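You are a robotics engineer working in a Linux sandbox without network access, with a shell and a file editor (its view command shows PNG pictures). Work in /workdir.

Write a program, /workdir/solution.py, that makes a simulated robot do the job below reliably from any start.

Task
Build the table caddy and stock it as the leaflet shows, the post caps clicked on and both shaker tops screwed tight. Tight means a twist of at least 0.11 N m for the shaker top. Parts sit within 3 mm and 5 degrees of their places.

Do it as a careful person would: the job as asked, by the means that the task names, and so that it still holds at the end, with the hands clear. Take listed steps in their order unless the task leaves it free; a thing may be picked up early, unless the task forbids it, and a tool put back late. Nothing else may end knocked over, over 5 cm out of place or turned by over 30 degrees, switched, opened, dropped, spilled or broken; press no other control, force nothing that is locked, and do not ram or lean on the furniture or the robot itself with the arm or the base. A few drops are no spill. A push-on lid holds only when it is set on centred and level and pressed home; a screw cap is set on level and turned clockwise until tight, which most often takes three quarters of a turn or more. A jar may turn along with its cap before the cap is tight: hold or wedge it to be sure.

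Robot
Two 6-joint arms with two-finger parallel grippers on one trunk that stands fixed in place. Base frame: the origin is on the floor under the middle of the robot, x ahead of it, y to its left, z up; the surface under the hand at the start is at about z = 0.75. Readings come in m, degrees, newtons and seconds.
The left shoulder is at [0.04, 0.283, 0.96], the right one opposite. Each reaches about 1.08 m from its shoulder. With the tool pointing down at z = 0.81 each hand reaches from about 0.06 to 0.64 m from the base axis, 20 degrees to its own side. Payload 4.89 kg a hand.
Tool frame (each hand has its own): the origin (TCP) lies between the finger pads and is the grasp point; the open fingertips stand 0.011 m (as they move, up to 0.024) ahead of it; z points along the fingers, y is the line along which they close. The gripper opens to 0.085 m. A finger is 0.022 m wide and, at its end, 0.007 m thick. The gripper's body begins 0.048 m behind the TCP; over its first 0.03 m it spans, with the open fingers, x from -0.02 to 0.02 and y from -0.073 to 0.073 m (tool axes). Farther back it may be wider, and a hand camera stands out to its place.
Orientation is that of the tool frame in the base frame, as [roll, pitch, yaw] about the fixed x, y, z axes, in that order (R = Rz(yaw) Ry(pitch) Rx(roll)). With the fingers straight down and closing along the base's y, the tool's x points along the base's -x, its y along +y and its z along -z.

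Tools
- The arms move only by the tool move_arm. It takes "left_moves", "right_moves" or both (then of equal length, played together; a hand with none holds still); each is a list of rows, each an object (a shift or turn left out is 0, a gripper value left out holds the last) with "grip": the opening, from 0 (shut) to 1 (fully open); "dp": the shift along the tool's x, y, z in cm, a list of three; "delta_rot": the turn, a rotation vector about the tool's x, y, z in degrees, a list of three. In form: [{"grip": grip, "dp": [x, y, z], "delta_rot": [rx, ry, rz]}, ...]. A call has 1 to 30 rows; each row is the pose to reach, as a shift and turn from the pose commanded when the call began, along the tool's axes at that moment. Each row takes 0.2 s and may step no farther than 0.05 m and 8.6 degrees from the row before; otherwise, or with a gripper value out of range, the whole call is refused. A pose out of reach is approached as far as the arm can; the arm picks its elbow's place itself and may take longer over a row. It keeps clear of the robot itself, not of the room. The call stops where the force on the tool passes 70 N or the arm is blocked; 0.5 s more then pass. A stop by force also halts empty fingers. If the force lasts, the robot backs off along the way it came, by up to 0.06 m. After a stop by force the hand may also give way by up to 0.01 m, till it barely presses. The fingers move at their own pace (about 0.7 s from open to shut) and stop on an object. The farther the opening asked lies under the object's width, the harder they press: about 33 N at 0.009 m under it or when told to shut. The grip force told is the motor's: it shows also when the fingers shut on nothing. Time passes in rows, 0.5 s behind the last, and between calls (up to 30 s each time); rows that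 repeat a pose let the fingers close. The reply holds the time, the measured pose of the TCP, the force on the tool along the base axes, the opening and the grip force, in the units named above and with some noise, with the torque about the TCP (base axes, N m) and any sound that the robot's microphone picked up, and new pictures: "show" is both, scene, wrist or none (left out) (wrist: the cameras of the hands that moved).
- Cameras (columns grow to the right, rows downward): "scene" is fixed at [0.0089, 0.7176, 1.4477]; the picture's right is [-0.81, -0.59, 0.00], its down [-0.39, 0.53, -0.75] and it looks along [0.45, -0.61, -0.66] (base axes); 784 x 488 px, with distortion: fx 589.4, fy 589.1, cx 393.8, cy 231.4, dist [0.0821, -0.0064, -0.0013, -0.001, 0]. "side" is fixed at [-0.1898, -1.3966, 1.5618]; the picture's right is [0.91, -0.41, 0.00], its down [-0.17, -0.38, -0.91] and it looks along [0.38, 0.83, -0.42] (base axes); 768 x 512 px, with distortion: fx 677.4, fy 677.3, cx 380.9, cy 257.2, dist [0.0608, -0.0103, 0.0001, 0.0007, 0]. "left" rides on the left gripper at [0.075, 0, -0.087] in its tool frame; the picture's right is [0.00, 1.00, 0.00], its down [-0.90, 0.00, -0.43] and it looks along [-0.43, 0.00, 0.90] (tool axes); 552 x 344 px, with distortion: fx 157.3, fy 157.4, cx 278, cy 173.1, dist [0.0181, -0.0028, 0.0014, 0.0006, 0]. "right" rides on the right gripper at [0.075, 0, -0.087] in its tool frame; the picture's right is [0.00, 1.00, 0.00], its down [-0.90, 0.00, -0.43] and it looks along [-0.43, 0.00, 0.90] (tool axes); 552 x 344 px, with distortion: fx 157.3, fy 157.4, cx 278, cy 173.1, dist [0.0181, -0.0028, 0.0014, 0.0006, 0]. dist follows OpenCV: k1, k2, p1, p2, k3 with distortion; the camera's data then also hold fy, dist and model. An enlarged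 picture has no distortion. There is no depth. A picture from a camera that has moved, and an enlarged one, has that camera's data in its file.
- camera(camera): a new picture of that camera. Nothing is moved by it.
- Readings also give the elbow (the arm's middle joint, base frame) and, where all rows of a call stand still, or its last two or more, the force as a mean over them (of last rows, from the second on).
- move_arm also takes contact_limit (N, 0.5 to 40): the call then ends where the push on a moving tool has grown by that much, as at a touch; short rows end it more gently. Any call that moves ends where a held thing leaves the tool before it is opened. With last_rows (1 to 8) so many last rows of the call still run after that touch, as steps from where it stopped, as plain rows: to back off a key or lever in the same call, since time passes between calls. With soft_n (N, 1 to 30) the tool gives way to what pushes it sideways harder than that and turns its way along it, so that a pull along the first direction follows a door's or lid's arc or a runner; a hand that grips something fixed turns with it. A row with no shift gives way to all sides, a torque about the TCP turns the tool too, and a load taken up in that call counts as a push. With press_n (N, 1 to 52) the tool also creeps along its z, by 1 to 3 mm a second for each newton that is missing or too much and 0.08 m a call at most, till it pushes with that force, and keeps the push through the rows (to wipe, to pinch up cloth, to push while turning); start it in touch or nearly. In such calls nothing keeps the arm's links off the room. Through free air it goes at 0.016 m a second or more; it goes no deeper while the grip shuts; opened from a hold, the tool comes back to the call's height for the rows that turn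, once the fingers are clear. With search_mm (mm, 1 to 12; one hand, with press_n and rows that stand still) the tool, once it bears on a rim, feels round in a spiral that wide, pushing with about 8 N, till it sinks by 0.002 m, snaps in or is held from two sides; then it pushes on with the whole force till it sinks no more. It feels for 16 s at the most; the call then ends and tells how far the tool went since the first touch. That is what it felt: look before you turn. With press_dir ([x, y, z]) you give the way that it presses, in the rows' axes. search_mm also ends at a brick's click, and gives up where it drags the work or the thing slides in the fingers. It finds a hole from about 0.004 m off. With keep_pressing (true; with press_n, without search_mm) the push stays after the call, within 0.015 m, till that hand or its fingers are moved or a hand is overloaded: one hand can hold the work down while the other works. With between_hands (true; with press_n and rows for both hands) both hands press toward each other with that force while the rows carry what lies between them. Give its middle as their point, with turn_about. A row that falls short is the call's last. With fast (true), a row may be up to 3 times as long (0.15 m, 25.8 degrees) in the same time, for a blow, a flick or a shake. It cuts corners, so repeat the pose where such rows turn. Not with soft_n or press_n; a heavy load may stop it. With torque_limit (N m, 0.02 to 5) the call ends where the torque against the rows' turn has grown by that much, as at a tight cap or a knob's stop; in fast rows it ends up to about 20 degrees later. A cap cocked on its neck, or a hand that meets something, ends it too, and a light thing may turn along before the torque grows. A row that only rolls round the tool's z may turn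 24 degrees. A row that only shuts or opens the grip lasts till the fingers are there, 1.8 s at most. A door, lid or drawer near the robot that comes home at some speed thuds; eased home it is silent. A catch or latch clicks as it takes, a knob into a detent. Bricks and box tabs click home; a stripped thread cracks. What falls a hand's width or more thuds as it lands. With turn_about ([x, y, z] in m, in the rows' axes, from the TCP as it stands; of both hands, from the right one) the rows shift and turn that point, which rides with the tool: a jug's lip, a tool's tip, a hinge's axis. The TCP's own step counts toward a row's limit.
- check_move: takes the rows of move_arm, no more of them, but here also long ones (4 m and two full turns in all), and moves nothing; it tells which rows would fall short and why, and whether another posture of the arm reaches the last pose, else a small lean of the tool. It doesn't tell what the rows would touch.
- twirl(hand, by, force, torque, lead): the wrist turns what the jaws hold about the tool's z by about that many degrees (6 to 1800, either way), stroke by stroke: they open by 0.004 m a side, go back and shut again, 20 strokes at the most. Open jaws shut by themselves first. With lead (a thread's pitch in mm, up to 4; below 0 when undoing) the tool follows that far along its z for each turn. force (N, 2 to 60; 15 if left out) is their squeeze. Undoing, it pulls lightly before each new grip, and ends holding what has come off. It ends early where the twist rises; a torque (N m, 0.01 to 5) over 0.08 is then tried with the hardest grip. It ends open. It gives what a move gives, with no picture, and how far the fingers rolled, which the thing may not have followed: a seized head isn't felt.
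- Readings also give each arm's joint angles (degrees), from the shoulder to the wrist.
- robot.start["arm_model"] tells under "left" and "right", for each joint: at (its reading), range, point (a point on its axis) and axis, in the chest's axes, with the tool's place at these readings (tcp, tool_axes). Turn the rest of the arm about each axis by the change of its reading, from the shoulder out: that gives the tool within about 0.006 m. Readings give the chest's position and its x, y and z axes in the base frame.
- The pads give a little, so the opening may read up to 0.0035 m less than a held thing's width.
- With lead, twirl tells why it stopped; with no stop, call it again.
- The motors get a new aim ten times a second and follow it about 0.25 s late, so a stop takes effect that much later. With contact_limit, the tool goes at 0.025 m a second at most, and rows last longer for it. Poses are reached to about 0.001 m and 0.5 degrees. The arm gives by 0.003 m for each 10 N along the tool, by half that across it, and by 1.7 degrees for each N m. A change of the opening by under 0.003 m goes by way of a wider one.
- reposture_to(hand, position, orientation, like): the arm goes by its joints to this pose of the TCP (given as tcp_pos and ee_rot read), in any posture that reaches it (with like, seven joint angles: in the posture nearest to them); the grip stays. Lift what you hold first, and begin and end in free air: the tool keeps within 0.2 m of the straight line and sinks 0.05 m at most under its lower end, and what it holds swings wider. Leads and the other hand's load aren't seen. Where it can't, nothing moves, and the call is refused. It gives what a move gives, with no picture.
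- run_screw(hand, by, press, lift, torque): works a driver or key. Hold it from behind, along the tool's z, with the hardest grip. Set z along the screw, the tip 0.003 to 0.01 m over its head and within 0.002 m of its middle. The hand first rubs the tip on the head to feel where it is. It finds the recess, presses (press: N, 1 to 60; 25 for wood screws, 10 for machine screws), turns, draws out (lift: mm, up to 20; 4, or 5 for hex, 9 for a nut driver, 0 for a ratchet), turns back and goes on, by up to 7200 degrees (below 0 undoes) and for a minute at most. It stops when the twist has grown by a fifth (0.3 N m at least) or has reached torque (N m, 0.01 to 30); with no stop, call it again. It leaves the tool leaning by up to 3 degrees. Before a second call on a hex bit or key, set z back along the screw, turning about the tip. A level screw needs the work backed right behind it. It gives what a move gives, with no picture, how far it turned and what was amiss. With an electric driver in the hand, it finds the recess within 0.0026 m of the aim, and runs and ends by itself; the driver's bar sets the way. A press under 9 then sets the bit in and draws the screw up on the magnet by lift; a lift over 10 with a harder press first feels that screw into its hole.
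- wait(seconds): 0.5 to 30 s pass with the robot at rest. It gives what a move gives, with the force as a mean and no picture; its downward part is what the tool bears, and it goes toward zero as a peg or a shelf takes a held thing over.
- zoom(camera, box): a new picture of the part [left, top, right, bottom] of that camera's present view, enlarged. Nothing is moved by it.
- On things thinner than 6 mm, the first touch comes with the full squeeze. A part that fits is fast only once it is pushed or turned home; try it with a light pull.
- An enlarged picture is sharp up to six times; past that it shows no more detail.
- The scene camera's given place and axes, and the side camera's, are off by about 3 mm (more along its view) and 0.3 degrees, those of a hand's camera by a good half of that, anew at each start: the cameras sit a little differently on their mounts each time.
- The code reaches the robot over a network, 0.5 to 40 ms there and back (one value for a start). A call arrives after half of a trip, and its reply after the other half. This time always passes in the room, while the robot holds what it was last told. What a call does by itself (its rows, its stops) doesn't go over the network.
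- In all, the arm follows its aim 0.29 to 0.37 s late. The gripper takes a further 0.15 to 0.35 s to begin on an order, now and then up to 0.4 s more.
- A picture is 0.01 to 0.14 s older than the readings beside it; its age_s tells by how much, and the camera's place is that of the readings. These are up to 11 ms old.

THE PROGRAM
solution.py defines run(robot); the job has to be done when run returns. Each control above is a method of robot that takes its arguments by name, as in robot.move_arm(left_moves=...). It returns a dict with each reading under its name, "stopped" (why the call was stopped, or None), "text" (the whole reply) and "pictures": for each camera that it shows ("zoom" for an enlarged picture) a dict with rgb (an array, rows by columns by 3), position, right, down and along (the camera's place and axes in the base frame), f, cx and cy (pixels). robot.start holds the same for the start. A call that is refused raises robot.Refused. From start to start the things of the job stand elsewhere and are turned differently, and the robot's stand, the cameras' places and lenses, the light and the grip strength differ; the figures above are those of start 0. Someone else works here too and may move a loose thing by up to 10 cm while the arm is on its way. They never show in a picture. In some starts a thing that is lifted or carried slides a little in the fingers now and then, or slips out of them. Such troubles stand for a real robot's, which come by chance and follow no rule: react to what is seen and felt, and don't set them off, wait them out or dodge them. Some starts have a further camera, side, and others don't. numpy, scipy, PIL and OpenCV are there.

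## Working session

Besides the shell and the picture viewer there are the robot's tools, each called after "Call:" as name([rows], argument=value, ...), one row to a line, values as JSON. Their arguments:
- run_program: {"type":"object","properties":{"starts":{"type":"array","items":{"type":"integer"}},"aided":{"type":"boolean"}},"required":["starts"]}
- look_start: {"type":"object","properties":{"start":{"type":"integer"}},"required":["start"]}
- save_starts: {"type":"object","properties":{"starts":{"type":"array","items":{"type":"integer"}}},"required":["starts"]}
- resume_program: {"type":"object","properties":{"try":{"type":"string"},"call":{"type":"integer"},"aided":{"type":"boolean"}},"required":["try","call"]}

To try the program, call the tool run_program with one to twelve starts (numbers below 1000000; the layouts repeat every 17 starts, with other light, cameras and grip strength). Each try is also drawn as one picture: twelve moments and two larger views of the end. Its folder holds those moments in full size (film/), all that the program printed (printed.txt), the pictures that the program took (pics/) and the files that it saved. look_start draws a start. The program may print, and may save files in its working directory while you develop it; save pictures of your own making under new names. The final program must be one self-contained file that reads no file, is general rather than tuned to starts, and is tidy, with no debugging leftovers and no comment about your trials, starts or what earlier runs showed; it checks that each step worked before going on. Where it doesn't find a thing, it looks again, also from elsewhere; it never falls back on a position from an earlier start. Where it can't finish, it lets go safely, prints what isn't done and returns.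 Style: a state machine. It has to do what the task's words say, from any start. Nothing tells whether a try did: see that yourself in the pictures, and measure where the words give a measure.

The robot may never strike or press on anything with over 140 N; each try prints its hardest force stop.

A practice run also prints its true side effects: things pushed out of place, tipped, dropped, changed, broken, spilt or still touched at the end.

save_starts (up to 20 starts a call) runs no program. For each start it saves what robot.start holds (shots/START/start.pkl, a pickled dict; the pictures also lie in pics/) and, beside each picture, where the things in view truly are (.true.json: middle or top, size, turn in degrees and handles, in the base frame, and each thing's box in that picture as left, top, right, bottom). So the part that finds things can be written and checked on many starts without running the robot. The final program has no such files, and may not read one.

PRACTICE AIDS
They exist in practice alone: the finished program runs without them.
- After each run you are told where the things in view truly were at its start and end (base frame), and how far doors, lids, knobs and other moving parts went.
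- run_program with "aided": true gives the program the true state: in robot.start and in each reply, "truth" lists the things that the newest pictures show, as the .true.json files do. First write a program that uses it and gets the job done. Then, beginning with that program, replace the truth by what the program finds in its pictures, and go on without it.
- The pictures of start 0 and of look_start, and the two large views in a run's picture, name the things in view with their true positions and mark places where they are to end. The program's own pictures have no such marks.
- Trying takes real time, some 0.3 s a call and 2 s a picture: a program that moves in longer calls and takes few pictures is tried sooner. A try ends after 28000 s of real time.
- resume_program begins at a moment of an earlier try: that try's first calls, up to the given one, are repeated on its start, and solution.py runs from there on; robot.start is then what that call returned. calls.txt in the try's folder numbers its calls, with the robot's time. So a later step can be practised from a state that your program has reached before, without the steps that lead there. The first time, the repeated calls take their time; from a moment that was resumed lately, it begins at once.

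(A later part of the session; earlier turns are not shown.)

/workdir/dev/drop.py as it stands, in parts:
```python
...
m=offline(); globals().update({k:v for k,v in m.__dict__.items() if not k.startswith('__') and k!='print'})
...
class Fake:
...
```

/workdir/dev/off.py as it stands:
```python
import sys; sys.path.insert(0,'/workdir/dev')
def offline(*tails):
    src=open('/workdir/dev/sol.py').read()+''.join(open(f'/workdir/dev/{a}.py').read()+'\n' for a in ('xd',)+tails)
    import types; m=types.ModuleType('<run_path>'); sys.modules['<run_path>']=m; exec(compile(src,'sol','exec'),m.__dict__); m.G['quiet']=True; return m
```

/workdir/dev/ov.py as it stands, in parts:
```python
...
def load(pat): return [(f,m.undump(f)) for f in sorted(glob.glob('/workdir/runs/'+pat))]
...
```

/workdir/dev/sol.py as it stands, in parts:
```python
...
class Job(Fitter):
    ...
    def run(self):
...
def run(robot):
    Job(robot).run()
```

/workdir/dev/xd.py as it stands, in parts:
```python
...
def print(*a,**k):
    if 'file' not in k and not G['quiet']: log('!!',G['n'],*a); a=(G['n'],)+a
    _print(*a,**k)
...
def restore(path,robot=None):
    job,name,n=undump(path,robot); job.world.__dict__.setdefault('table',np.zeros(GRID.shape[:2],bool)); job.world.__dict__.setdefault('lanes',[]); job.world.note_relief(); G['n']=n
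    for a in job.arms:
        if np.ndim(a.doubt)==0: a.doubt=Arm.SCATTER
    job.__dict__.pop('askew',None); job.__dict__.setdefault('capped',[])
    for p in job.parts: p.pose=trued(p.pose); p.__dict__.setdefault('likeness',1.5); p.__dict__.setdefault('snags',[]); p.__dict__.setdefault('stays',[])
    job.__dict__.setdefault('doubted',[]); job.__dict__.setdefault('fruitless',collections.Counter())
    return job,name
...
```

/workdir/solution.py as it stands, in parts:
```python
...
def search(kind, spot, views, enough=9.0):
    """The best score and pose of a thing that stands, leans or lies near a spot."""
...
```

```bash
cd /workdir && cat dev/drop.py | head -70
```

```text
import os,sys,pickle,time,types,traceback; sys.path.insert(0,'/workdir/dev')
import numpy as np
from off import offline
m=offline(); globals().update({k:v for k,v in m.__dict__.items() if not k.startswith('__') and k!='print'})
VERB=len(sys.argv)>2
m.log=(lambda *a:print(*a) if a[0]!='   ' and a[0]!=' >' else None) if VERB else (lambda *a:None)
import dv
class Fake:
    def __init__(s):
        s.start=pickle.load(open('/workdir/shots/0/start.pkl','rb')); s.r={k:v for k,v in s.start.items() if k not in('pictures',)}; s.job=None; s.zooms=0; s.on={}
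    def move_arm(s,left_moves=None,right_moves=None,**o):
        n='left' if left_moves else 'right'; rows=left_moves or right_moves; a=getattr(s.job,n); T0=a.tcp; prev=T0
        assert len(rows)<=30
        for r in rows:
            T=T0@pose(rotation(np.radians(r['delta_rot'])),np.array(r['dp'])/100)
            assert norm((T-prev)[:3,3])<=.05 and (angle_between(T,prev)<8.6 or (angle_between(T,prev)<24 and T[:3,2]@prev[:3,2]>.9999)),(rel(prev,T)); prev=T
            if a.slack(T)<-.5: print('   SLACK',n,a.slack(T),desc(T))
            if 'grip' in r: s.r[n+'_gripper_width']=r['grip']*.085 or s.on.get(n,0)
        s.r[n+'_tcp_pos']=T[:3,3]; s.r[n+'_ee_rot']=Rotation.from_matrix(T[:3,:3]).as_euler('xyz',degrees=True)
        s.r['clock']+=.5+.2*len(rows); return {**s.r,'stopped':None,'text':'heard: snap' if o.get('contact_limit',0)>20 else ''}
def zoom(self,arm,box): self.link.robot.zooms+=1; return types.SimpleNamespace(eye=at(arm.tcp,CAMERA[:3,3]))
m.Body.zoom=zoom
m.fit=lambda sh,T,*a,**k:Fit(T,.8,99,0); m.best_fit=lambda sh,T,*a,**k:Fit(T[0],.8,99,0); m.identify=m.fit; m.colouring=lambda *a:1; m.breed=lambda k,P,*a,**kw:(1,P[0])
_s=m.Hands.seize
def seize(self,plan,part):
    self.link.robot.on[plan.arm.name]=plan.grasp.width; S.append('%s:%s%.0f'%(part.kind.name.split()[-2:][0][:4],plan.arm.name[0],plan.cost)); _s(self,plan,part)
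m.Hands.seize=seize
m.Fitter.set_on_neck=lambda self,arm,tool:arm.follow(moved(tool,5*MM*Z))
_st=m.Fitter.stroke
def stroke(self,arm,d,*a):
    S.append('arc%.0f'%d); _st(self,arm,d,*a); return True
m.Fitter.stroke=stroke
_pd=m.Hands.put_down
def put_down(self,arm,tool):
    p=arm.load; _pd(self,arm,tool); p.pose=level(p.kind.shape,moved(p.pose,-.001*Z)); S.append('->(%.0f %.0f)'%tuple(p.middle[:2]*1e3))
m.Hands.put_down=put_down
_g=m.Body.go_to_see
def gts(self,*a):
    r=_g(self,*a)
    if r is None: S.append('NOVIEW-'+sys._getframe(1).f_code.co_name)
    return r
m.Body.go_to_see=gts

import signal
def hang(*a): raise SystemError('hang')
signal.signal(signal.SIGALRM,hang)
m.print=lambda *a:S.append('['+str(a[0]).replace('Trouble: ','')[:60]+']') if 'Trouble' in a[0] else None
STEPSET=eval(os.environ.get('STEPS','[4,4,4,5,5,6,7]'))
for seed in eval(sys.argv[1]):
    rng=np.random.default_rng(seed); L=int(rng.integers(17)); step=int(rng.choice(STEPSET))
    S=[]; t0=time.time(); R=Fake(); job=R.job=m.Job(R); P,H=pickle.load(open(f'/workdir/tmp/world{L}.pkl','rb')); H=np.nan_to_num(H)
    truth=pickle.load(open([d for s,d in dv.DATA.items() if s%17==L][0]+'/truth.pkl','rb'))
    parts=[Part(getattr(m,n),T) for n,T in P]; job.base.pose=min(parts[0].pose,parts[0].pose@spin(Z,180),key=lambda T:angle_between(T,spin(Z,-90))); job.base.sure=True
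    for nn,T,ok in dv.truth_poses(truth):
        if nn in('salt','pepper','picks','chilli'):
            k=getattr(m,nn.upper()); p=[p for p in parts if p.kind is k]
            if not p: parts.append(Part(k,T)); p=parts[-1:]
            if norm(p[0].middle-at(T,k.shape.middle))>.01: p[0].pose=T
    for p in parts[1:]:
        if p.kind is TOP and tilt(p.pose)>90: p.pose=turned(p.pose,np.pi*p.pose[:3,0],p.middle)
        if p.kind in KIT and tilt(p.pose)<8 or p.kind is CARTON: p.pose=level(p.kind.shape,p.pose)
    for p in parts[1:]:
        if p.kind is CAP and L in(5,14) and tilt(p.pose)>60: p.pose=shift(*p.middle[:2],.75)
        if p.kind is CAP and L==16 and norm(p.middle[:2]-(.455,-.003))<.01: p.pose=shift(.455,-.0045,.7645)@spin(X,180)

    job.base.pose[2,3]=TABLE; job.parts+=parts[1:]
    for p in parts: p.sure=True
    job.world.note_relief(H)
    for st in STEPS[:step]:
        for k,se in st:
```

```bash
cd /workdir && (sed -n '1,/^m.Body.go_to_see=gts/p' dev/drop.py; cat <<'E'
import glob
m.print=lambda *a:S.append('['+str(a[0]).replace('Trouble: ','')[:60]+']')
for ck in sys.argv[1].split(','):
    S=[]; t0=time.time(); R=Fake(); job,name=restore(glob.glob('/workdir/runs/'+ck+'*')[0],R); R.job=job; R.r=dict(job.link.readings)
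    for a in job.arms:
        if a.load: R.on[a.name]=a.load.grasp.width
    for p in job.parts: p.snags=[]
    job.survey=lambda:getattr(job,name)
    ch=job.choose; n0=sum(p.seat is not None for p in job.parts)
    job.choose=lambda:None if sum(p.seat is not None for p in job.parts)>n0 else ch()
    job.report=lambda:0
    job.run(); print(ck,' '.join(S),'%.0f cpu'%(time.time()-t0),flush=True)
E
) > dev/cont.py; python3 dev/cont.py 055_start169/ck/0549_choose,055_start169/ck/0638_choose > tmp/f1.txt 2>&1 & cd /workdir; python3 dev/cont.py 055_start169/ck/0563_choose,055_start169/ck/0574_choose; wait; cat tmp/f1.txt
```

```text
055_start169/ck/0563_choose post:r4 ->(500 -76) post:r1 ->(472 -132) post:r2 ->(568 -72) post:r3 60 cpu
055_start169/ck/0574_choose post:r1 ->(564 -128) post:r3 ->(516 -76) post:r3 38 cpu
055_start169/ck/0549_choose napk:r1 ->(336 -92) post:r4 ->(500 -76) post:r1 ->(472 -132) post:r2 ->(568 -72) post:r3 82 cpu
055_start169/ck/0638_choose post:r1 ->(480 -128) post:r2 ->(500 -76) post:r3 33 cpu
```

```bash
cd /workdir && ps aux | grep "python3 " | grep -v grep | head; cat dev/build.py; python3 dev/build.py final && python3 - <<'E'
import ast,re,collections
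src=open('/workdir/solution.py').read(); t=ast.parse(src)
print(len(src.splitlines()),'lines; longest',max(map(len,src.splitlines())), sum(len(l)>140 for l in src.splitlines()))
words=collections.Counter(re.findall(r'\w+',src))
for n in ast.walk(t):
    if isinstance(n,(ast.FunctionDef,ast.ClassDef)) and words[n.name]<2: print('unused',n.name)
    if isinstance(n,ast.Name) and isinstance(n.ctx,ast.Store) and words[n.id]<2: print('unused var',n.id,n.lineno)
    if isinstance(n,ast.Attribute) and isinstance(n.ctx,ast.Store) and words[n.attr]<2: print('unused attr',n.attr,n.lineno)
    if isinstance(n,ast.FunctionDef):
        used={x.id for x in ast.walk(n) if isinstance(x,ast.Name) and isinstance(x.ctx,ast.Load)}
        for a in n.args.args:
            if a.arg not in used and a.arg!='self': print('unused arg',n.name,a.arg)
        for x in ast.walk(n):
            if isinstance(x,ast.Name) and isinstance(x.ctx,ast.Store) and x.id not in used and x.id!='_': print('unused local',n.name,x.id)
print([l for l in src.splitlines() if re.search(r'\b(open\(|pickle|truth|print\()',l)])
E
```

```text
import glob,sys
src=''.join(open(f).read() for f in sorted(glob.glob('/workdir/dev/src/*.py')))
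src=src.rstrip('\n')+'\n'
open('/workdir/dev/sol.py','w').write(src)
if len(sys.argv)>1:
    tail='' if sys.argv[1]=='final' else '\n\n'+''.join(open(f'/workdir/dev/{a}.py').read()+'\n' for a in sys.argv[1:])
    open('/workdir/solution.py','w').write(src+tail)
print(src.count('\n'),'lines')
2417 lines
2417 lines; longest 149 7
['                print(f"Trouble: {trouble}.")', '        print("Not done: " + "; ".join(undone) + "." if undone else "The caddy is built and stocked.")']
```

```bash
cd /workdir && ls && python3 dev/build.py final && wc -l solution.py && md5sum solution.py && ps aux --sort=-%mem | head -5 && free -m
```

```text
dev
pics
runs
shots
solution.py
start0
tmp
2417 lines
2417 solution.py
a15e0de56b18cbbd20fd9e1f78c01de4  solution.py
USER       PID %CPU %MEM    VSZ   RSS TTY      STAT START   TIME COMMAND
root         1  0.4  0.3  69460 15904 ?        S<Ll Dec22   5:11 /process_api --firecracker-init --addr 0.0.0.0:2024 --max-ws-buffer-size 32768 --block-local-connections --log-vsock-port 5002 --control-vsock-port 5001 --listen-vsock-port 2024 --tcp-readiness-only --auth-required
agent     5814  0.0  0.1   7112  4228 ?        R    14:21   0:00 ps aux --sort=-%mem
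agent      442  0.0  0.0   6204  3656 ?        Ss   Dec22   0:01 bash /dev/fd/3
               total        used        free      shared  buff/cache   available
Mem:            3987         353        3671          13         170        3633
Swap:              0           0           0
```

Call:
run_program(starts=[174,177,178,179,181,182,184,186,187,188])

```text
start 174: the program ran to its end; ended at 1395 s after 879 calls; force stops 0; side effects: none; picture: runs/056_start174/film.png
truly, at the start (base frame, m): caddy base middle [0.613, 0.084, 0.791], turned 90.0 degrees; handle board middle [0.52, 0.448, 0.833], turned 0.0 degrees; long board middle [0.52, 0.408, 0.785], turned 0.0 degrees; end board middle [0.452, 0.322, 0.785], turned 0.0 degrees; cross divider middle [0.452, 0.279, 0.785], turned 0.0 degrees; long board middle [0.52, 0.365, 0.785], turned 0.0 degrees; end board middle [0.588, 0.322, 0.785], turned 0.0 degrees; cross divider middle [0.588, 0.279, 0.785], turned 0.0 degrees; salt pot middle [0.461, -0.035, 0.789], turned 73.0 degrees; pepper pot middle [0.523, -0.175, 0.797], turned 144.0 degrees; chilli pot middle [0.64, -0.258, 0.797], turned -146.0 degrees; toothpick pot middle [0.415, -0.42, 0.79], turned -155.0 degrees; sugar sachet carton middle [0.435, 0.073, 0.784], turned 14.0 degrees; cream napkin wad middle [0.625, -0.145, 0.81], turned -90.0 degrees; post cap middle [0.455, 0.186, 0.757], turned 159.0 degrees; post cap middle [0.386, -0.008, 0.757], turned -24.0 degrees
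truly, at the end (base frame, m): caddy base middle [0.613, 0.084, 0.791], turned 90.0 degrees; handle board middle [0.614, 0.084, 0.843], turned -90.0 degrees; long board middle [0.558, 0.083, 0.795], turned -90.0 degrees; end board middle [0.614, -0.03, 0.795], turned 0.0 degrees; cross divider middle [0.614, 0.025, 0.796], turned -1.0 degrees; long board middle [0.668, 0.085, 0.795], turned -90.0 degrees; end board middle [0.613, 0.198, 0.795], turned 0.0 degrees; cross divider middle [0.613, 0.143, 0.796], turned 3.0 degrees; salt pot middle [0.586, 0.168, 0.807], turned 90.0 degrees; pepper pot middle [0.587, 0.001, 0.807], turned 90.0 degrees; chilli pot middle [0.639, 0.168, 0.807], turned -90.0 degrees; toothpick pot middle [0.639, -0.001, 0.808], turned 1.0 degrees; sugar sachet carton middle [0.586, 0.083, 0.802], turned -90.0 degrees; cream napkin wad middle [0.64, 0.085, 0.82], turned 90.0 degrees; post cap middle [0.558, 0.198, 0.831], turned 154.0 degrees; post cap middle [0.667, 0.198, 0.831], turned -11.0 degrees
Trouble: the shaker top has shifted in the fingers.
The caddy is built and stocked.

start 177: the program ran to its end; ended at 1467 s after 935 calls; force stops 0; side effects: none; picture: runs/056_start177/film.png
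truly, at the start (base frame, m): caddy base middle [0.522, 0.089, 0.791], turned 4.0 degrees; handle board middle [0.51, 0.414, 0.833], turned 10.0 degrees; long board middle [0.517, 0.374, 0.785], turned 10.0 degrees; end board middle [0.464, 0.278, 0.785], turned 10.0 degrees; cross divider middle [0.472, 0.235, 0.785], turned 10.0 degrees; long board middle [0.524, 0.332, 0.785], turned 10.0 degrees; end board middle [0.599, 0.301, 0.785], turned 10.0 degrees; cross divider middle [0.606, 0.258, 0.785], turned 10.0 degrees; salt pot middle [0.567, -0.203, 0.797], turned -2.0 degrees; pepper pot middle [0.441, -0.164, 0.797], turned 72.0 degrees; chilli pot middle [0.419, -0.493, 0.789], turned -73.0 degrees; toothpick pot middle [0.604, -0.375, 0.798], turned 5.0 degrees; sugar sachet carton middle [0.511, -0.082, 0.784], turned -170.0 degrees; cream napkin wad middle [0.625, -0.195, 0.81], turned -90.0 degrees; post cap middle [0.429, -0.096, 0.757], turned -90.0 degrees; post cap middle [0.642, -0.029, 0.757], turned 123.0 degrees
truly, at the end (base frame, m): caddy base middle [0.523, 0.09, 0.791], turned 4.0 degrees; handle board middle [0.523, 0.089, 0.843], turned 4.0 degrees; long board middle [0.518, 0.144, 0.795], turned 4.0 degrees; end board middle [0.41, 0.081, 0.795], turned -86.0 degrees; cross divider middle [0.465, 0.084, 0.795], turned -83.0 degrees; long board middle [0.527, 0.035, 0.795], turned 4.0 degrees; end board middle [0.637, 0.098, 0.795], turned -86.0 degrees; cross divider middle [0.582, 0.093, 0.795], turned -86.0 degrees; salt pot middle [0.606, 0.121, 0.807], turned 94.0 degrees; pepper pot middle [0.437, 0.108, 0.807], turned 94.0 degrees; chilli pot middle [0.61, 0.071, 0.807], turned -86.0 degrees; toothpick pot middle [0.442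, 0.057, 0.808], turned 4.0 degrees; sugar sachet carton middle [0.52, 0.116, 0.802], turned -175.0 degrees; cream napkin wad middle [0.526, 0.063, 0.82], turned -176.0 degrees; post cap middle [0.414, 0.027, 0.831], turned -55.0 degrees; post cap middle [0.633, 0.153, 0.831], turned 111.0 degrees
Trouble: the handle does not enter its slots.
The caddy is built and stocked.

start 178: the program ran to its end; ended at 1822 s after 1133 calls; force stops 0; side effects: none; picture: runs/056_start178/film.png
truly, at the start (base frame, m): caddy base middle [0.515, 0.185, 0.791], turned -90.0 degrees; handle board middle [0.458, 0.548, 0.833], turned 9.0 degrees; long board middle [0.465, 0.508, 0.785], turned 9.0 degrees; end board middle [0.412, 0.412, 0.785], turned 9.0 degrees; cross divider middle [0.419, 0.37, 0.785], turned 9.0 degrees; long board middle [0.472, 0.466, 0.785], turned 9.0 degrees; end board middle [0.546, 0.435, 0.785], turned 9.0 degrees; cross divider middle [0.553, 0.392, 0.785], turned 9.0 degrees; salt pot middle [0.625, 0.205, 0.789], turned -175.0 degrees; pepper pot middle [0.519, -0.324, 0.789], turned 52.0 degrees; chilli pot middle [0.528, -0.213, 0.797], turned 88.0 degrees; toothpick pot middle [0.333, -0.016, 0.798], turned 51.0 degrees; sugar sachet carton middle [0.434, -0.016, 0.792], turned 13.0 degrees; cream napkin wad middle [0.566, -0.037, 0.81], turned -87.0 degrees; post cap middle [0.362, 0.134, 0.757], turned -35.0 degrees; post cap middle [0.648, -0.096, 0.757], turned -121.0 degrees
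truly, at the end (base frame, m): caddy base middle [0.484, 0.185, 0.791], turned -104.0 degrees; handle board middle [0.485, 0.185, 0.843], turned -104.0 degrees; long board middle [0.431, 0.198, 0.795], turned -104.0 degrees; end board middle [0.458, 0.074, 0.795], turned -14.0 degrees; cross divider middle [0.471, 0.128, 0.795], turned -13.0 degrees; long board middle [0.538, 0.172, 0.795], turned -103.0 degrees; end board middle [0.512, 0.296, 0.795], turned -14.0 degrees; cross divider middle [0.499, 0.242, 0.795], turned -14.0 degrees; salt pot middle [0.478, 0.273, 0.807], turned -101.0 degrees; pepper pot middle [0.44, 0.111, 0.807], turned 76.0 degrees; chilli pot middle [0.529, 0.261, 0.807], turned 77.0 degrees; toothpick pot middle [0.49, 0.097, 0.808], turned 78.0 degrees; sugar sachet carton middle [0.458, 0.19, 0.802], turned 77.0 degrees; cream napkin wad middle [0.512, 0.179, 0.82], turned -104.0 degrees; post cap middle [0.564, 0.283, 0.831], turned -17.0 degrees; post cap middle [0.458, 0.309, 0.831], turned -118.0 degrees
Trouble: the post cap slipped out of the fingers.
Trouble: the fingers did not close on the post cap.
Trouble: the shaker top has shifted in the fingers.
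Trouble: the shaker top slipped out of the fingers.
Trouble: the caddy is not where it was.
Trouble: the sugar carton slipped out of the fingers.
The caddy is built and stocked.

start 179: the program ran to its end; ended at 1534 s after 940 calls; force stops 0; side effects: none; picture: runs/056_start179/film.png
truly, at the start (base frame, m): caddy base middle [0.444, 0.125, 0.791], turned -89.0 degrees; handle board middle [0.447, 0.488, 0.833], turned 5.0 degrees; long board middle [0.45, 0.447, 0.785], turned 5.0 degrees; end board middle [0.389, 0.356, 0.785], turned 5.0 degrees; cross divider middle [0.393, 0.313, 0.785], turned 5.0 degrees; long board middle [0.454, 0.405, 0.785], turned 5.0 degrees; end board middle [0.525, 0.367, 0.785], turned 5.0 degrees; cross divider middle [0.528, 0.324, 0.785], turned 5.0 degrees; salt pot middle [0.529, -0.332, 0.789], turned 43.0 degrees; pepper pot middle [0.45, -0.335, 0.789], turned 125.0 degrees; chilli pot middle [0.478, -0.208, 0.797], turned -166.0 degrees; toothpick pot middle [0.369, -0.072, 0.798], turned -66.0 degrees; sugar sachet carton middle [0.453, -0.095, 0.792], turned -90.0 degrees; cream napkin wad middle [0.525, -0.095, 0.81], turned -90.0 degrees; post cap middle [0.353, -0.224, 0.765], turned -4.0 degrees; post cap middle [0.278, -0.303, 0.757], turned 28.0 degrees
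truly, at the end (base frame, m): caddy base middle [0.414, 0.126, 0.791], turned -102.0 degrees; handle board middle [0.415, 0.126, 0.843], turned -102.0 degrees; long board middle [0.36, 0.137, 0.795], turned -102.0 degrees; end board middle [0.39, 0.014, 0.795], turned -12.0 degrees; cross divider middle [0.402, 0.068, 0.796], turned -15.0 degrees; long board middle [0.467, 0.113, 0.795], turned -102.0 degrees; end board middle [0.439, 0.237, 0.795], turned -13.0 degrees; cross divider middle [0.427, 0.184, 0.795], turned -14.0 degrees; salt pot middle [0.407, 0.213, 0.807], turned 168.0 degrees; pepper pot middle [0.371, 0.049, 0.807], turned 80.0 degrees; chilli pot middle [0.458, 0.203, 0.807], turned -101.0 degrees; toothpick pot middle [0.42, 0.037, 0.808], turned -102.0 degrees; sugar sachet carton middle [0.388, 0.132, 0.802], turned -103.0 degrees; cream napkin wad middle [0.441, 0.12, 0.82], turned -103.0 degrees; post cap middle [0.491, 0.225, 0.831], turned 59.0 degrees; post cap middle [0.442, 0.003, 0.831], turned 77.0 degrees
Trouble: the chilli pot has shifted in the fingers.
Trouble: the shaker top slipped out of the fingers.
Trouble: the caddy is not where it was.
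The caddy is built and stocked.

start 181: the program ran to its end; ended at 1555 s after 972 calls; force stops 0; side effects: none; picture: runs/056_start181/film.png
truly, at the start (base frame, m): caddy base middle [0.55, 0.148, 0.791], turned -91.0 degrees; handle board middle [0.519, 0.52, 0.833], turned 7.0 degrees; long board middle [0.524, 0.48, 0.785], turned 7.0 degrees; end board middle [0.467, 0.386, 0.785], turned 7.0 degrees; cross divider middle [0.472, 0.344, 0.785], turned 7.0 degrees; long board middle [0.529, 0.437, 0.785], turned 7.0 degrees; end board middle [0.602, 0.403, 0.785], turned 7.0 degrees; cross divider middle [0.607, 0.36, 0.785], turned 7.0 degrees; salt pot middle [0.514, -0.014, 0.794], turned 1.0 degrees; pepper pot middle [0.413, -0.127, 0.797], turned -14.0 degrees; chilli pot middle [0.437, -0.058, 0.797], turned -152.0 degrees; toothpick pot middle [0.611, -0.274, 0.798], turned -173.0 degrees; sugar sachet carton middle [0.54, -0.141, 0.792], turned -84.0 degrees; cream napkin wad middle [0.625, -0.095, 0.81], turned -90.0 degrees; post cap middle [0.693, 0.092, 0.757], turned 69.0 degrees; post cap middle [0.709, -0.102, 0.757], turned 80.0 degrees
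truly, at the end (base frame, m): caddy base middle [0.551, 0.148, 0.791], turned -91.0 degrees; handle board middle [0.552, 0.149, 0.843], turned -91.0 degrees; long board middle [0.496, 0.148, 0.795], turned -91.0 degrees; end board middle [0.551, 0.034, 0.795], turned -1.0 degrees; cross divider middle [0.551, 0.09, 0.795], turned -2.0 degrees; long board middle [0.606, 0.148, 0.795], turned -91.0 degrees; end board middle [0.553, 0.262, 0.795], turned -1.0 degrees; cross divider middle [0.553, 0.208, 0.796], turned -3.0 degrees; salt pot middle [0.526, 0.233, 0.807], turned 0.0 degrees; pepper pot middle [0.525, 0.065, 0.807], turned -1.0 degrees; chilli pot middle [0.578, 0.233, 0.807], turned -90.0 degrees; toothpick pot middle [0.577, 0.064, 0.808], turned -90.0 degrees; sugar sachet carton middle [0.525, 0.148, 0.802], turned -91.0 degrees; cream napkin wad middle [0.58, 0.148, 0.82], turned -91.0 degrees; post cap middle [0.605, 0.034, 0.831], turned 46.0 degrees; post cap middle [0.498, 0.263, 0.831], turned 160.0 degrees
Trouble: the fingers did not close on the post cap.
The caddy is built and stocked.

start 182: the program ran to its end; ended at 1411 s after 879 calls; force stops 0; side effects: none; picture: runs/056_start182/film.png
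truly, at the start (base frame, m): caddy base middle [0.531, 0.104, 0.791], turned 0.0 degrees; handle board middle [0.549, 0.4, 0.833], turned -9.0 degrees; long board middle [0.542, 0.36, 0.785], turned -9.0 degrees; end board middle [0.462, 0.286, 0.785], turned -9.0 degrees; cross divider middle [0.455, 0.243, 0.785], turned -9.0 degrees; long board middle [0.536, 0.318, 0.785], turned -9.0 degrees; end board middle [0.596, 0.265, 0.785], turned -9.0 degrees; cross divider middle [0.59, 0.222, 0.785], turned -9.0 degrees; salt pot middle [0.484, -0.01, 0.789], turned 93.0 degrees; pepper pot middle [0.471, -0.179, 0.797], turned 150.0 degrees; chilli pot middle [0.44, -0.078, 0.789], turned 139.0 degrees; toothpick pot middle [0.547, -0.297, 0.798], turned -47.0 degrees; sugar sachet carton middle [0.545, -0.164, 0.792], turned 80.0 degrees; cream napkin wad middle [0.625, -0.195, 0.81], turned -90.0 degrees; post cap middle [0.384, -0.14, 0.763], turned -131.0 degrees; post cap middle [0.405, -0.246, 0.765], turned -77.0 degrees
truly, at the end (base frame, m): caddy base middle [0.531, 0.104, 0.791], turned 0.0 degrees; handle board middle [0.53, 0.105, 0.843], turned 0.0 degrees; long board middle [0.532, 0.049, 0.795], turned 0.0 degrees; end board middle [0.645, 0.104, 0.795], turned -90.0 degrees; cross divider middle [0.589, 0.105, 0.796], turned -92.0 degrees; long board middle [0.532, 0.159, 0.795], turned 0.0 degrees; end board middle [0.417, 0.105, 0.795], turned -90.0 degrees; cross divider middle [0.472, 0.105, 0.795], turned -92.0 degrees; salt pot middle [0.447, 0.078, 0.807], turned 90.0 degrees; pepper pot middle [0.615, 0.079, 0.807], turned 179.0 degrees; chilli pot middle [0.447, 0.13, 0.807], turned 90.0 degrees; toothpick pot middle [0.616,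 0.13, 0.808], turned 0.0 degrees; sugar sachet carton middle [0.531, 0.077, 0.802], turned 0.0 degrees; cream napkin wad middle [0.532, 0.131, 0.82], turned 180.0 degrees; post cap middle [0.645, 0.158, 0.831], turned -16.0 degrees; post cap middle [0.417, 0.159, 0.831], turned 18.0 degrees
The caddy is built and stocked.

start 184: the program ran to its end; ended at 1827 s after 1128 calls; force stops 0; side effects: none; picture: runs/056_start184/film.png
truly, at the start (base frame, m): caddy base middle [0.627, 0.131, 0.791], turned -97.0 degrees; handle board middle [0.556, 0.514, 0.833], turned 14.0 degrees; long board middle [0.566, 0.475, 0.785], turned 14.0 degrees; end board middle [0.521, 0.375, 0.785], turned 14.0 degrees; cross divider middle [0.531, 0.333, 0.785], turned 14.0 degrees; long board middle [0.576, 0.433, 0.785], turned 14.0 degrees; end board middle [0.653, 0.408, 0.785], turned 14.0 degrees; cross divider middle [0.663, 0.366, 0.785], turned 14.0 degrees; salt pot middle [0.434, 0.015, 0.789], turned 100.0 degrees; pepper pot middle [0.448, -0.136, 0.797], turned -90.0 degrees; chilli pot middle [0.549, -0.24, 0.797], turned -10.0 degrees; toothpick pot middle [0.512, -0.044, 0.798], turned -84.0 degrees; sugar sachet carton middle [0.641, -0.365, 0.77], turned 9.0 degrees; cream napkin wad middle [0.675, -0.095, 0.81], turned -90.0 degrees; post cap middle [0.587, -0.168, 0.765], turned -40.0 degrees; post cap middle [0.505, 0.097, 0.757], turned -122.0 degrees
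truly, at the end (base frame, m): caddy base middle [0.599, 0.131, 0.791], turned -110.0 degrees; handle board middle [0.6, 0.131, 0.843], turned -110.0 degrees; long board middle [0.547, 0.15, 0.795], turned -110.0 degrees; end board middle [0.561, 0.024, 0.795], turned -20.0 degrees; cross divider middle [0.58, 0.076, 0.795], turned -20.0 degrees; long board middle [0.651, 0.113, 0.795], turned -110.0 degrees; end board middle [0.638, 0.239, 0.795], turned -20.0 degrees; cross divider middle [0.62, 0.187, 0.795], turned -21.0 degrees; salt pot middle [0.603, 0.22, 0.807], turned 70.0 degrees; pepper pot middle [0.546, 0.06, 0.807], turned -108.0 degrees; chilli pot middle [0.653, 0.202, 0.807], turned 160.0 degrees; toothpick pot middle [0.594, 0.044, 0.808], turned -109.0 degrees; sugar sachet carton middle [0.573, 0.14, 0.802], turned -110.0 degrees; cream napkin wad middle [0.625, 0.123, 0.82], turned -110.0 degrees; post cap middle [0.586, 0.257, 0.831], turned -3.0 degrees; post cap middle [0.689, 0.22, 0.831], turned -132.0 degrees
Trouble: the long board slipped out of the fingers.
Trouble: the chilli pot slipped out of the fingers.
Trouble: the shaker top does not rest on its pot.
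Trouble: the shaker top slipped out of the fingers.
Trouble: the caddy is not where it was.
The caddy is built and stocked.

start 186: the program ran to its end; ended at 1739 s after 1099 calls; force stops 0; side effects: none; picture: runs/056_start186/film.png
truly, at the start (base frame, m): caddy base middle [0.467, 0.135, 0.791], turned 92.0 degrees; handle board middle [0.455, 0.489, 0.833], turned -8.0 degrees; long board middle [0.449, 0.449, 0.785], turned -8.0 degrees; end board middle [0.37, 0.373, 0.785], turned -8.0 degrees; cross divider middle [0.364, 0.33, 0.785], turned -8.0 degrees; long board middle [0.443, 0.406, 0.785], turned -8.0 degrees; end board middle [0.505, 0.354, 0.785], turned -8.0 degrees; cross divider middle [0.499, 0.312, 0.785], turned -8.0 degrees; salt pot middle [0.399, -0.16, 0.797], turned -21.0 degrees; pepper pot middle [0.342, 0.037, 0.789], turned 94.0 degrees; chilli pot middle [0.513, -0.196, 0.797], turned 81.0 degrees; toothpick pot middle [0.566, -0.302, 0.794], turned -106.0 degrees; sugar sachet carton middle [0.313, 0.166, 0.784], turned 111.0 degrees; cream napkin wad middle [0.516, -0.099, 0.81], turned -92.0 degrees; post cap middle [0.574, 0.008, 0.757], turned 67.0 degrees; post cap middle [0.279, 0.015, 0.757], turned -161.0 degrees
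truly, at the end (base frame, m): caddy base middle [0.47, 0.136, 0.791], turned 93.0 degrees; handle board middle [0.471, 0.135, 0.843], turned -87.0 degrees; long board middle [0.415, 0.132, 0.795], turned -87.0 degrees; end board middle [0.476, 0.021, 0.795], turned 3.0 degrees; cross divider middle [0.474, 0.077, 0.795], turned 4.0 degrees; long board middle [0.524, 0.139, 0.795], turned -87.0 degrees; end board middle [0.464, 0.249, 0.795], turned 3.0 degrees; cross divider middle [0.467, 0.194, 0.795], turned 4.0 degrees; salt pot middle [0.44, 0.219, 0.807], turned 94.0 degrees; pepper pot middle [0.449, 0.05, 0.807], turned 93.0 degrees; chilli pot middle [0.492, 0.221, 0.807], turned 94.0 degrees; toothpick pot middle [0.501, 0.053, 0.808], turned -87.0 degrees; sugar sachet carton middle [0.443, 0.133, 0.802], turned 94.0 degrees; cream napkin wad middle [0.497, 0.139, 0.82], turned -87.0 degrees; post cap middle [0.518, 0.252, 0.831], turned 124.0 degrees; post cap middle [0.409, 0.246, 0.831], turned -117.0 degrees
Trouble: the right arm cannot get out of the way.
Trouble: the salt pot is not where it was.
Trouble: the chilli pot is not where it was.
Trouble: the shaker top is not where it was.
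The caddy is built and stocked.

start 187: the program ran to its end; ended at 1574 s after 1027 calls; force stops 0; side effects: none; picture: runs/056_start187/film.png
truly, at the start (base frame, m): caddy base middle [0.48, 0.125, 0.791], turned -90.0 degrees; handle board middle [0.438, 0.48, 0.833], turned -5.0 degrees; long board middle [0.435, 0.44, 0.785], turned -5.0 degrees; end board middle [0.36, 0.359, 0.785], turned -5.0 degrees; cross divider middle [0.357, 0.316, 0.785], turned -5.0 degrees; long board middle [0.431, 0.397, 0.785], turned -5.0 degrees; end board middle [0.496, 0.349, 0.785], turned -5.0 degrees; cross divider middle [0.492, 0.306, 0.785], turned -5.0 degrees; salt pot middle [0.353, 0.069, 0.789], turned 111.0 degrees; pepper pot middle [0.343, 0.198, 0.789], turned 100.0 degrees; chilli pot middle [0.312, -0.217, 0.797], turned -173.0 degrees; toothpick pot middle [0.319, -0.377, 0.79], turned 61.0 degrees; sugar sachet carton middle [0.428, -0.081, 0.792], turned -16.0 degrees; cream napkin wad middle [0.525, -0.095, 0.81], turned -90.0 degrees; post cap middle [0.582, -0.079, 0.757], turned 101.0 degrees; post cap middle [0.427, -0.363, 0.757], turned -73.0 degrees
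truly, at the end (base frame, m): caddy base middle [0.451, 0.125, 0.791], turned -103.0 degrees; handle board middle [0.452, 0.125, 0.843], turned -103.0 degrees; long board middle [0.397, 0.137, 0.795], turned -103.0 degrees; end board middle [0.426, 0.014, 0.795], turned -13.0 degrees; cross divider middle [0.439, 0.068, 0.796], turned -15.0 degrees; long board middle [0.505, 0.113, 0.795], turned -103.0 degrees; end board middle [0.477, 0.236, 0.795], turned -13.0 degrees; cross divider middle [0.465, 0.183, 0.795], turned -14.0 degrees; salt pot middle [0.444, 0.212, 0.807], turned 77.0 degrees; pepper pot middle [0.408, 0.05, 0.807], turned 80.0 degrees; chilli pot middle [0.494, 0.201, 0.807], turned 167.0 degrees; toothpick pot middle [0.457, 0.036, 0.808], turned 77.0 degrees; sugar sachet carton middle [0.425, 0.132, 0.802], turned -103.0 degrees; cream napkin wad middle [0.477, 0.119, 0.82], turned -103.0 degrees; post cap middle [0.423, 0.248, 0.831], turned -177.0 degrees; post cap middle [0.53, 0.224, 0.831], turned 59.0 degrees
Trouble: the post cap slipped out of the fingers.
Trouble: the chilli pot does not go down to its place.
Trouble: the shaker top slipped out of the fingers.
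Trouble: the caddy is not where it was.
The caddy is built and stocked.

start 188: the program ran to its end; ended at 1559 s after 1043 calls; force stops 0; side effects: none; picture: runs/056_start188/film.png
truly, at the start (base frame, m): caddy base middle [0.389, -0.007, 0.791], turned 13.0 degrees; handle board middle [0.426, 0.42, 0.833], turned 8.0 degrees; long board middle [0.432, 0.38, 0.785], turned 8.0 degrees; end board middle [0.377, 0.285, 0.785], turned 8.0 degrees; cross divider middle [0.383, 0.243, 0.785], turned 8.0 degrees; long board middle [0.438, 0.338, 0.785], turned 8.0 degrees; end board middle [0.512, 0.305, 0.785], turned 8.0 degrees; cross divider middle [0.518, 0.262, 0.785], turned 8.0 degrees; salt pot middle [0.409, 0.165, 0.789], turned 55.0 degrees; pepper pot middle [0.385, -0.339, 0.797], turned 8.0 degrees; chilli pot middle [0.375, -0.147, 0.797], turned 77.0 degrees; toothpick pot middle [0.475, -0.322, 0.798], turned 77.0 degrees; sugar sachet carton middle [0.453, -0.195, 0.792], turned -90.0 degrees; cream napkin wad middle [0.525, -0.195, 0.81], turned -90.0 degrees; post cap middle [0.266, -0.134, 0.757], turned -67.0 degrees; post cap middle [0.27, -0.365, 0.757], turned 45.0 degrees
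truly, at the end (base frame, m): caddy base middle [0.389, -0.006, 0.791], turned 13.0 degrees; handle board middle [0.39, -0.007, 0.843], turned 13.0 degrees; long board middle [0.376, 0.047, 0.795], turned 13.0 degrees; end board middle [0.278, -0.032, 0.795], turned -77.0 degrees; cross divider middle [0.333, -0.02, 0.795], turned -76.0 degrees; long board middle [0.401, -0.06, 0.795], turned 13.0 degrees; end board middle [0.5, 0.019, 0.795], turned -77.0 degrees; cross divider middle [0.447, 0.006, 0.795], turned -79.0 degrees; salt pot middle [0.465, 0.038, 0.807], turned 13.0 degrees; pepper pot middle [0.301, -0.001, 0.807], turned 13.0 degrees; chilli pot middle [0.476, -0.011, 0.807], turned 12.0 degrees; toothpick pot middle [0.313, -0.051, 0.808], turned -77.0 degrees; sugar sachet carton middle [0.384, 0.02, 0.802], turned 12.0 degrees; cream napkin wad middle [0.395, -0.033, 0.82], turned 14.0 degrees; post cap middle [0.265, 0.021, 0.831], turned -60.0 degrees; post cap middle [0.512, -0.034, 0.831], turned 12.0 degrees
Trouble: the chilli pot slipped out of the fingers.
Trouble: the toothpick pot has shifted in the fingers.
Trouble: the hand cannot get at the shaker top.
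Trouble: the shaker top does not rest on its pot.
The caddy is built and stocked.
```

```bash
cd /workdir && md5sum solution.py && ls runs/056_start174 runs/056_start174/film | head -40 && ls dev/*.py | tr '\n' ' ' && cat dev/src/30_parts.py | head -150
```

```text
a15e0de56b18cbbd20fd9e1f78c01de4  solution.py
runs/056_start174:
calls.txt
film
film.png
pics
printed.txt
solution.py

runs/056_start174/film:
00_0s.png
01_36s.png
02_93s.png
03_168s.png
04_234s.png
05_329s.png
06_503s.png
07_697s.png
08_863s.png
09_1018s.png
10_1256s.png
11_1395s.png
dev/build.py dev/cont.py dev/core0.py dev/drop.py dev/dv.py dev/ed.py dev/fake.py dev/lib0.py dev/m_base.py dev/m_items.py dev/m_plan.py dev/mont.py dev/off.py dev/ov.py dev/pics.py dev/rect.py dev/sol.py dev/x16.py dev/x17.py dev/x18.py dev/xd.py 

# ------------------------------------------------------------ the kit's parts

POST = (114, 54.5)
FLOOR, WALL, STUD = 18, 73, 81
SHOULDER, TIGHT, NECK = 64.3, 66.2, 78
MAT_TOP = 8 * MM
CORNERS = list(itertools.product((-1, 1), repeat=2))


def seat(x, y, z=FLOOR, yaw=0):
    return shift(x * MM, y * MM, z * MM) @ spin(Z, yaw)


def base_shape():
    shape = Shape()
    shape.block((-125, -65.8, 0), (125, 65.8, FLOOR), corner=1, radius=1, ends=(1,))
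    for a, b in CORNERS:
        for u0, v0, u1, v1 in [(-4.25, -4.25, 9, 9), (-9, 3, -4.25, 9), (3, -9, 9, -4.25), (-9, -9, -3, -3)]:
            shape.block((a * (POST[0] + u0), b * (POST[1] + v0), FLOOR), (a * (POST[0] + u1), b * (POST[1] + v1), WALL), ends=(1,))
        shape.cylinder(3.45, WALL, STUD, radius=1.9, ends=(1,), x=a * POST[0], y=b * POST[1])
    return shape.finish()


def board_shape(right_half):
    """A board from the right half of its outline, which runs from the foot to the top."""
    shape = Shape()
    shape.plate(right_half + [(-x, z) for x, z in reversed(right_half)], 5)
    shape.solid((-max(right_half)[0], -2.5, 0), (max(right_half)[0], 2.5, 55))
    return shape


def handle_shape():
    shape = board_shape([(111, 0), (111, 27.5), (117, 27.5), (117, 0), (127, 0), (127, 55), (61.5, 55), (61.5, 27.5),
                         (55.5, 27.5), (55.5, 55), (47.5, 55), (47.5, 135), (32.5, 150)])
    shape.plate([(-35, 112), (-35, 136), (35, 136), (35, 112)], 5)
    shape.solid((-47.5, -2.5, 55), (47.5, 2.5, 139))
    shape.solid((-39, -2.5, 139), (39, 2.5, 150))
    return shape.finish()


def pot_shape(neck, top, bore=None):
    shape = Shape(3)
    shape.block((-20.4, -20.4, 0), (20.4, 20.4, SHOULDER), corner=5.8, radius=0.7)
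    if top > NECK:
        shape.rim((0, 0, SHOULDER), bore, (-1, 0), (0, 1))
        shape.solid((-neck, -neck, SHOULDER), (neck, neck, top), neck)
    else:
        shape.cylinder(neck, SHOULDER, top, radius=0.4 if bore else 1.4, ends=(1,))
        if bore:
            shape.rim((0, 0, top), bore, (-1, 0), (0, 1))
    return shape.finish()


def lid_shape(r, side, crown, top, bore, crease):
    """A cylinder, bored from below, that tapers to a flat crown."""
    shape, slope = Shape(2), (top - side, r - crown)
    shape.cylinder(r, 0, side, ends=(-1,))
    shape.rim((0, 0, 0), bore, (-1, 0), (0, -1))
    shape.rim((0, 0, side), r, (1, 0), slope)
    shape.rim((0, 0, top), crown, slope, (0, 1), radius=crease)
    shape.solid((-crown, -crown, side), (crown, crown, top), crown)
    return shape.finish()


def shaker_shape():
    """A pot with its top screwed on."""
    shape = Shape(3)
    shape.block((-20.4, -20.4, 0), (20.4, 20.4, SHOULDER), corner=5.8, radius=0.7)
    shape.add(TOP.shape, seat(0, 0, TIGHT))
    return shape.finish()


def box_shape(length, width, height, radius=0.5, spacing=5):
    shape = Shape(spacing)
    shape.block((-length / 2, -width / 2, 0), (length / 2, width / 2, height), corner=radius, radius=radius)
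    return shape.finish()


def mat_shape():
    """The mat.  Fingertips may brush it, so its solid is lower than its edges."""
    shape = box_shape(258, 258, MAT_TOP / MM, spacing=8)
    shape.solids.clear()
    shape.solid((-129, -129, 0), (129, 129, 5))
    return shape.finish()


def rack_shape(boards):
    """The rack with its cheeks; with boards, as it looks when full."""
    shape = Shape(6)
    shape.block((-129.5, -108.5, 0), (129.5, 108.5, 8), ends=(1,))
    for kind, x, y in RACK:
        if boards:
            shape.add(kind.shape, seat(x, y, 8))
        else:
            for side in (-1, 1):
                shape.solid((x - 34, y + side * 3.5, 8), (x + 34, y + side * 10, 21))
    return shape.finish()


class Kind:
    """A kind of thing: its shape, its colour, and the size of the blob that it makes from above.

    A colour is given by the middle and width of log(red / green) and log(blue / green), and by bounds
    on the log brightness, all taken relative to the room."""

    def __init__(self, name, shape, colour, blob, tint=0.5, flips=()):
        self.name, self.shape, self.colour, self.blob, self.tint = name, shape, colour, blob * MM, tint
        self.flips = np.array([turned(np.eye(4), np.radians(flip), shape.middle) for flip in [0 * Z, *flips]])
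        inside = np.random.default_rng(0).uniform(shape.low, shape.high, (20000, 3))
        self.inside = inside[shape.distance(inside) < -1.5 * MM][:40]
        self.sparse, gaps = [], np.ones(len(shape.skin))
        while len(self.sparse) < 110:
            self.sparse.append(gaps.argmax())
            gaps = np.minimum(gaps, norm(shape.skin - shape.skin[gaps.argmax()]))

    def righted(self, T):
        """Of the poses that look the same as T, the most upright."""
        return T @ self.flips[np.argmin(tilt(T @ self.flips).round())]


WALNUT, OAK = (0.25, 0.08, -0.14, 0.1, -9, 9), (0.21, 0.08, -0.34, 0.1, -9, 9)
SLATE = (-0.1, 0.05, 0.12, 0.06, -9, 9)
BASE = Kind("base", base_shape(), WALNUT, 60)
MAT = Kind("mat", mat_shape(), SLATE, 90)
LONG = Kind("long board", board_shape([(109.5, 0), (109.5, 55)]).finish(), OAK, 30, flips=[180 * Y])
END = Kind("end board", board_shape([(50, 0), (50, 55), (3, 55), (3, 27.5)]).finish(), OAK, 25)
HANDLE = Kind("handle", handle_shape(), OAK, 40)
DIVIDER = Kind("divider", board_shape([(3, 27.5), (3, 0), (51.5, 0), (51.5, 55)]).finish(), WALNUT, 25)
CAP = Kind("post cap", lid_shape(12, 10.8, 8.3, 14.5, 4.8, 2.6), (0.2, 0.12, -0.9, 0.3, -9, 9), 8)
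TOP = Kind("shaker top", lid_shape(17.5, 13.2, 14.55, 16.3, 15.1, 0.3), (-0.02, 0.06, 0.06, 0.08, 0.15, 9), 10)
SALT = Kind("salt pot", pot_shape(13.1, NECK, 10.8), (0, 0.05, 0.03, 0.06, 0.2, 9), 15)
PEPPER = Kind("pepper pot", pot_shape(13.1, NECK, 10.8), (0, 0.12, 0.05, 0.12, -9, -0.1), 15, tint=0.2)
SHAKER = Kind("shaker", shaker_shape(), SALT.colour, 15)
CHILLI = Kind("chilli pot", pot_shape(16.7, 76.7), (0.72, 0.3, -0.02, 0.14, -9, 9), 15)
PICKS = Kind("toothpick pot", pot_shape(13, 80, 15), (-0.4, 0.15, 0.33, 0.13, -9, 9), 15)
WAD = Kind("napkin wad", box_shape(104, 38, 104), (0.04, 0.04, -0.05, 0.05, 0.1, 9), 22, flips=[90 * Y, 180 * Y, 270 * Y])
CARTON = Kind("sugar carton", box_shape(101.8, 38.9, 67.5), (-0.49, 0.13, -0.35, 0.13, -9, 9), 22, flips=[180 * Y])
LEAFLET, LEAFLET_LEAN = Kind("leaflet", box_shape(150, 426, 300, spacing=12), WAD.colour, 90), 31
RACK = [(DIVIDER, -68, -86), (DIVIDER, 68, -86), (END, -68, -43), (END, 68, -43), (LONG, 0, 0), (LONG, 0, 43), (HANDLE, 0, 86)]
EMPTY_RACK = Kind("rack", rack_shape(False), SLATE, 70)
FULL_RACK = Kind("rack", rack_shape(True), (0.22, 0.08, -0.3, 0.14, -9, 9), 70)
FULL_RACK.inside = np.vstack([kind.inside[:8] + np.array([x, y, 8]) * MM for kind, x, y in RACK])
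FLAT, POTS, LIDS = (BASE, MAT, EMPTY_RACK, FULL_RACK), (SALT, PEPPER, CHILLI, PICKS, SHAKER), (CAP, TOP)
BOARDS, PACKS, FIXED = (LONG, END, HANDLE, DIVIDER), (WAD, CARTON), (LONG, END, HANDLE, CAP)
UNFIXED = (*PACKS, DIVIDER, *POTS)

# The leaflet's steps; each lists its parts with their seats in the frame of the base.
STEPS = [
```

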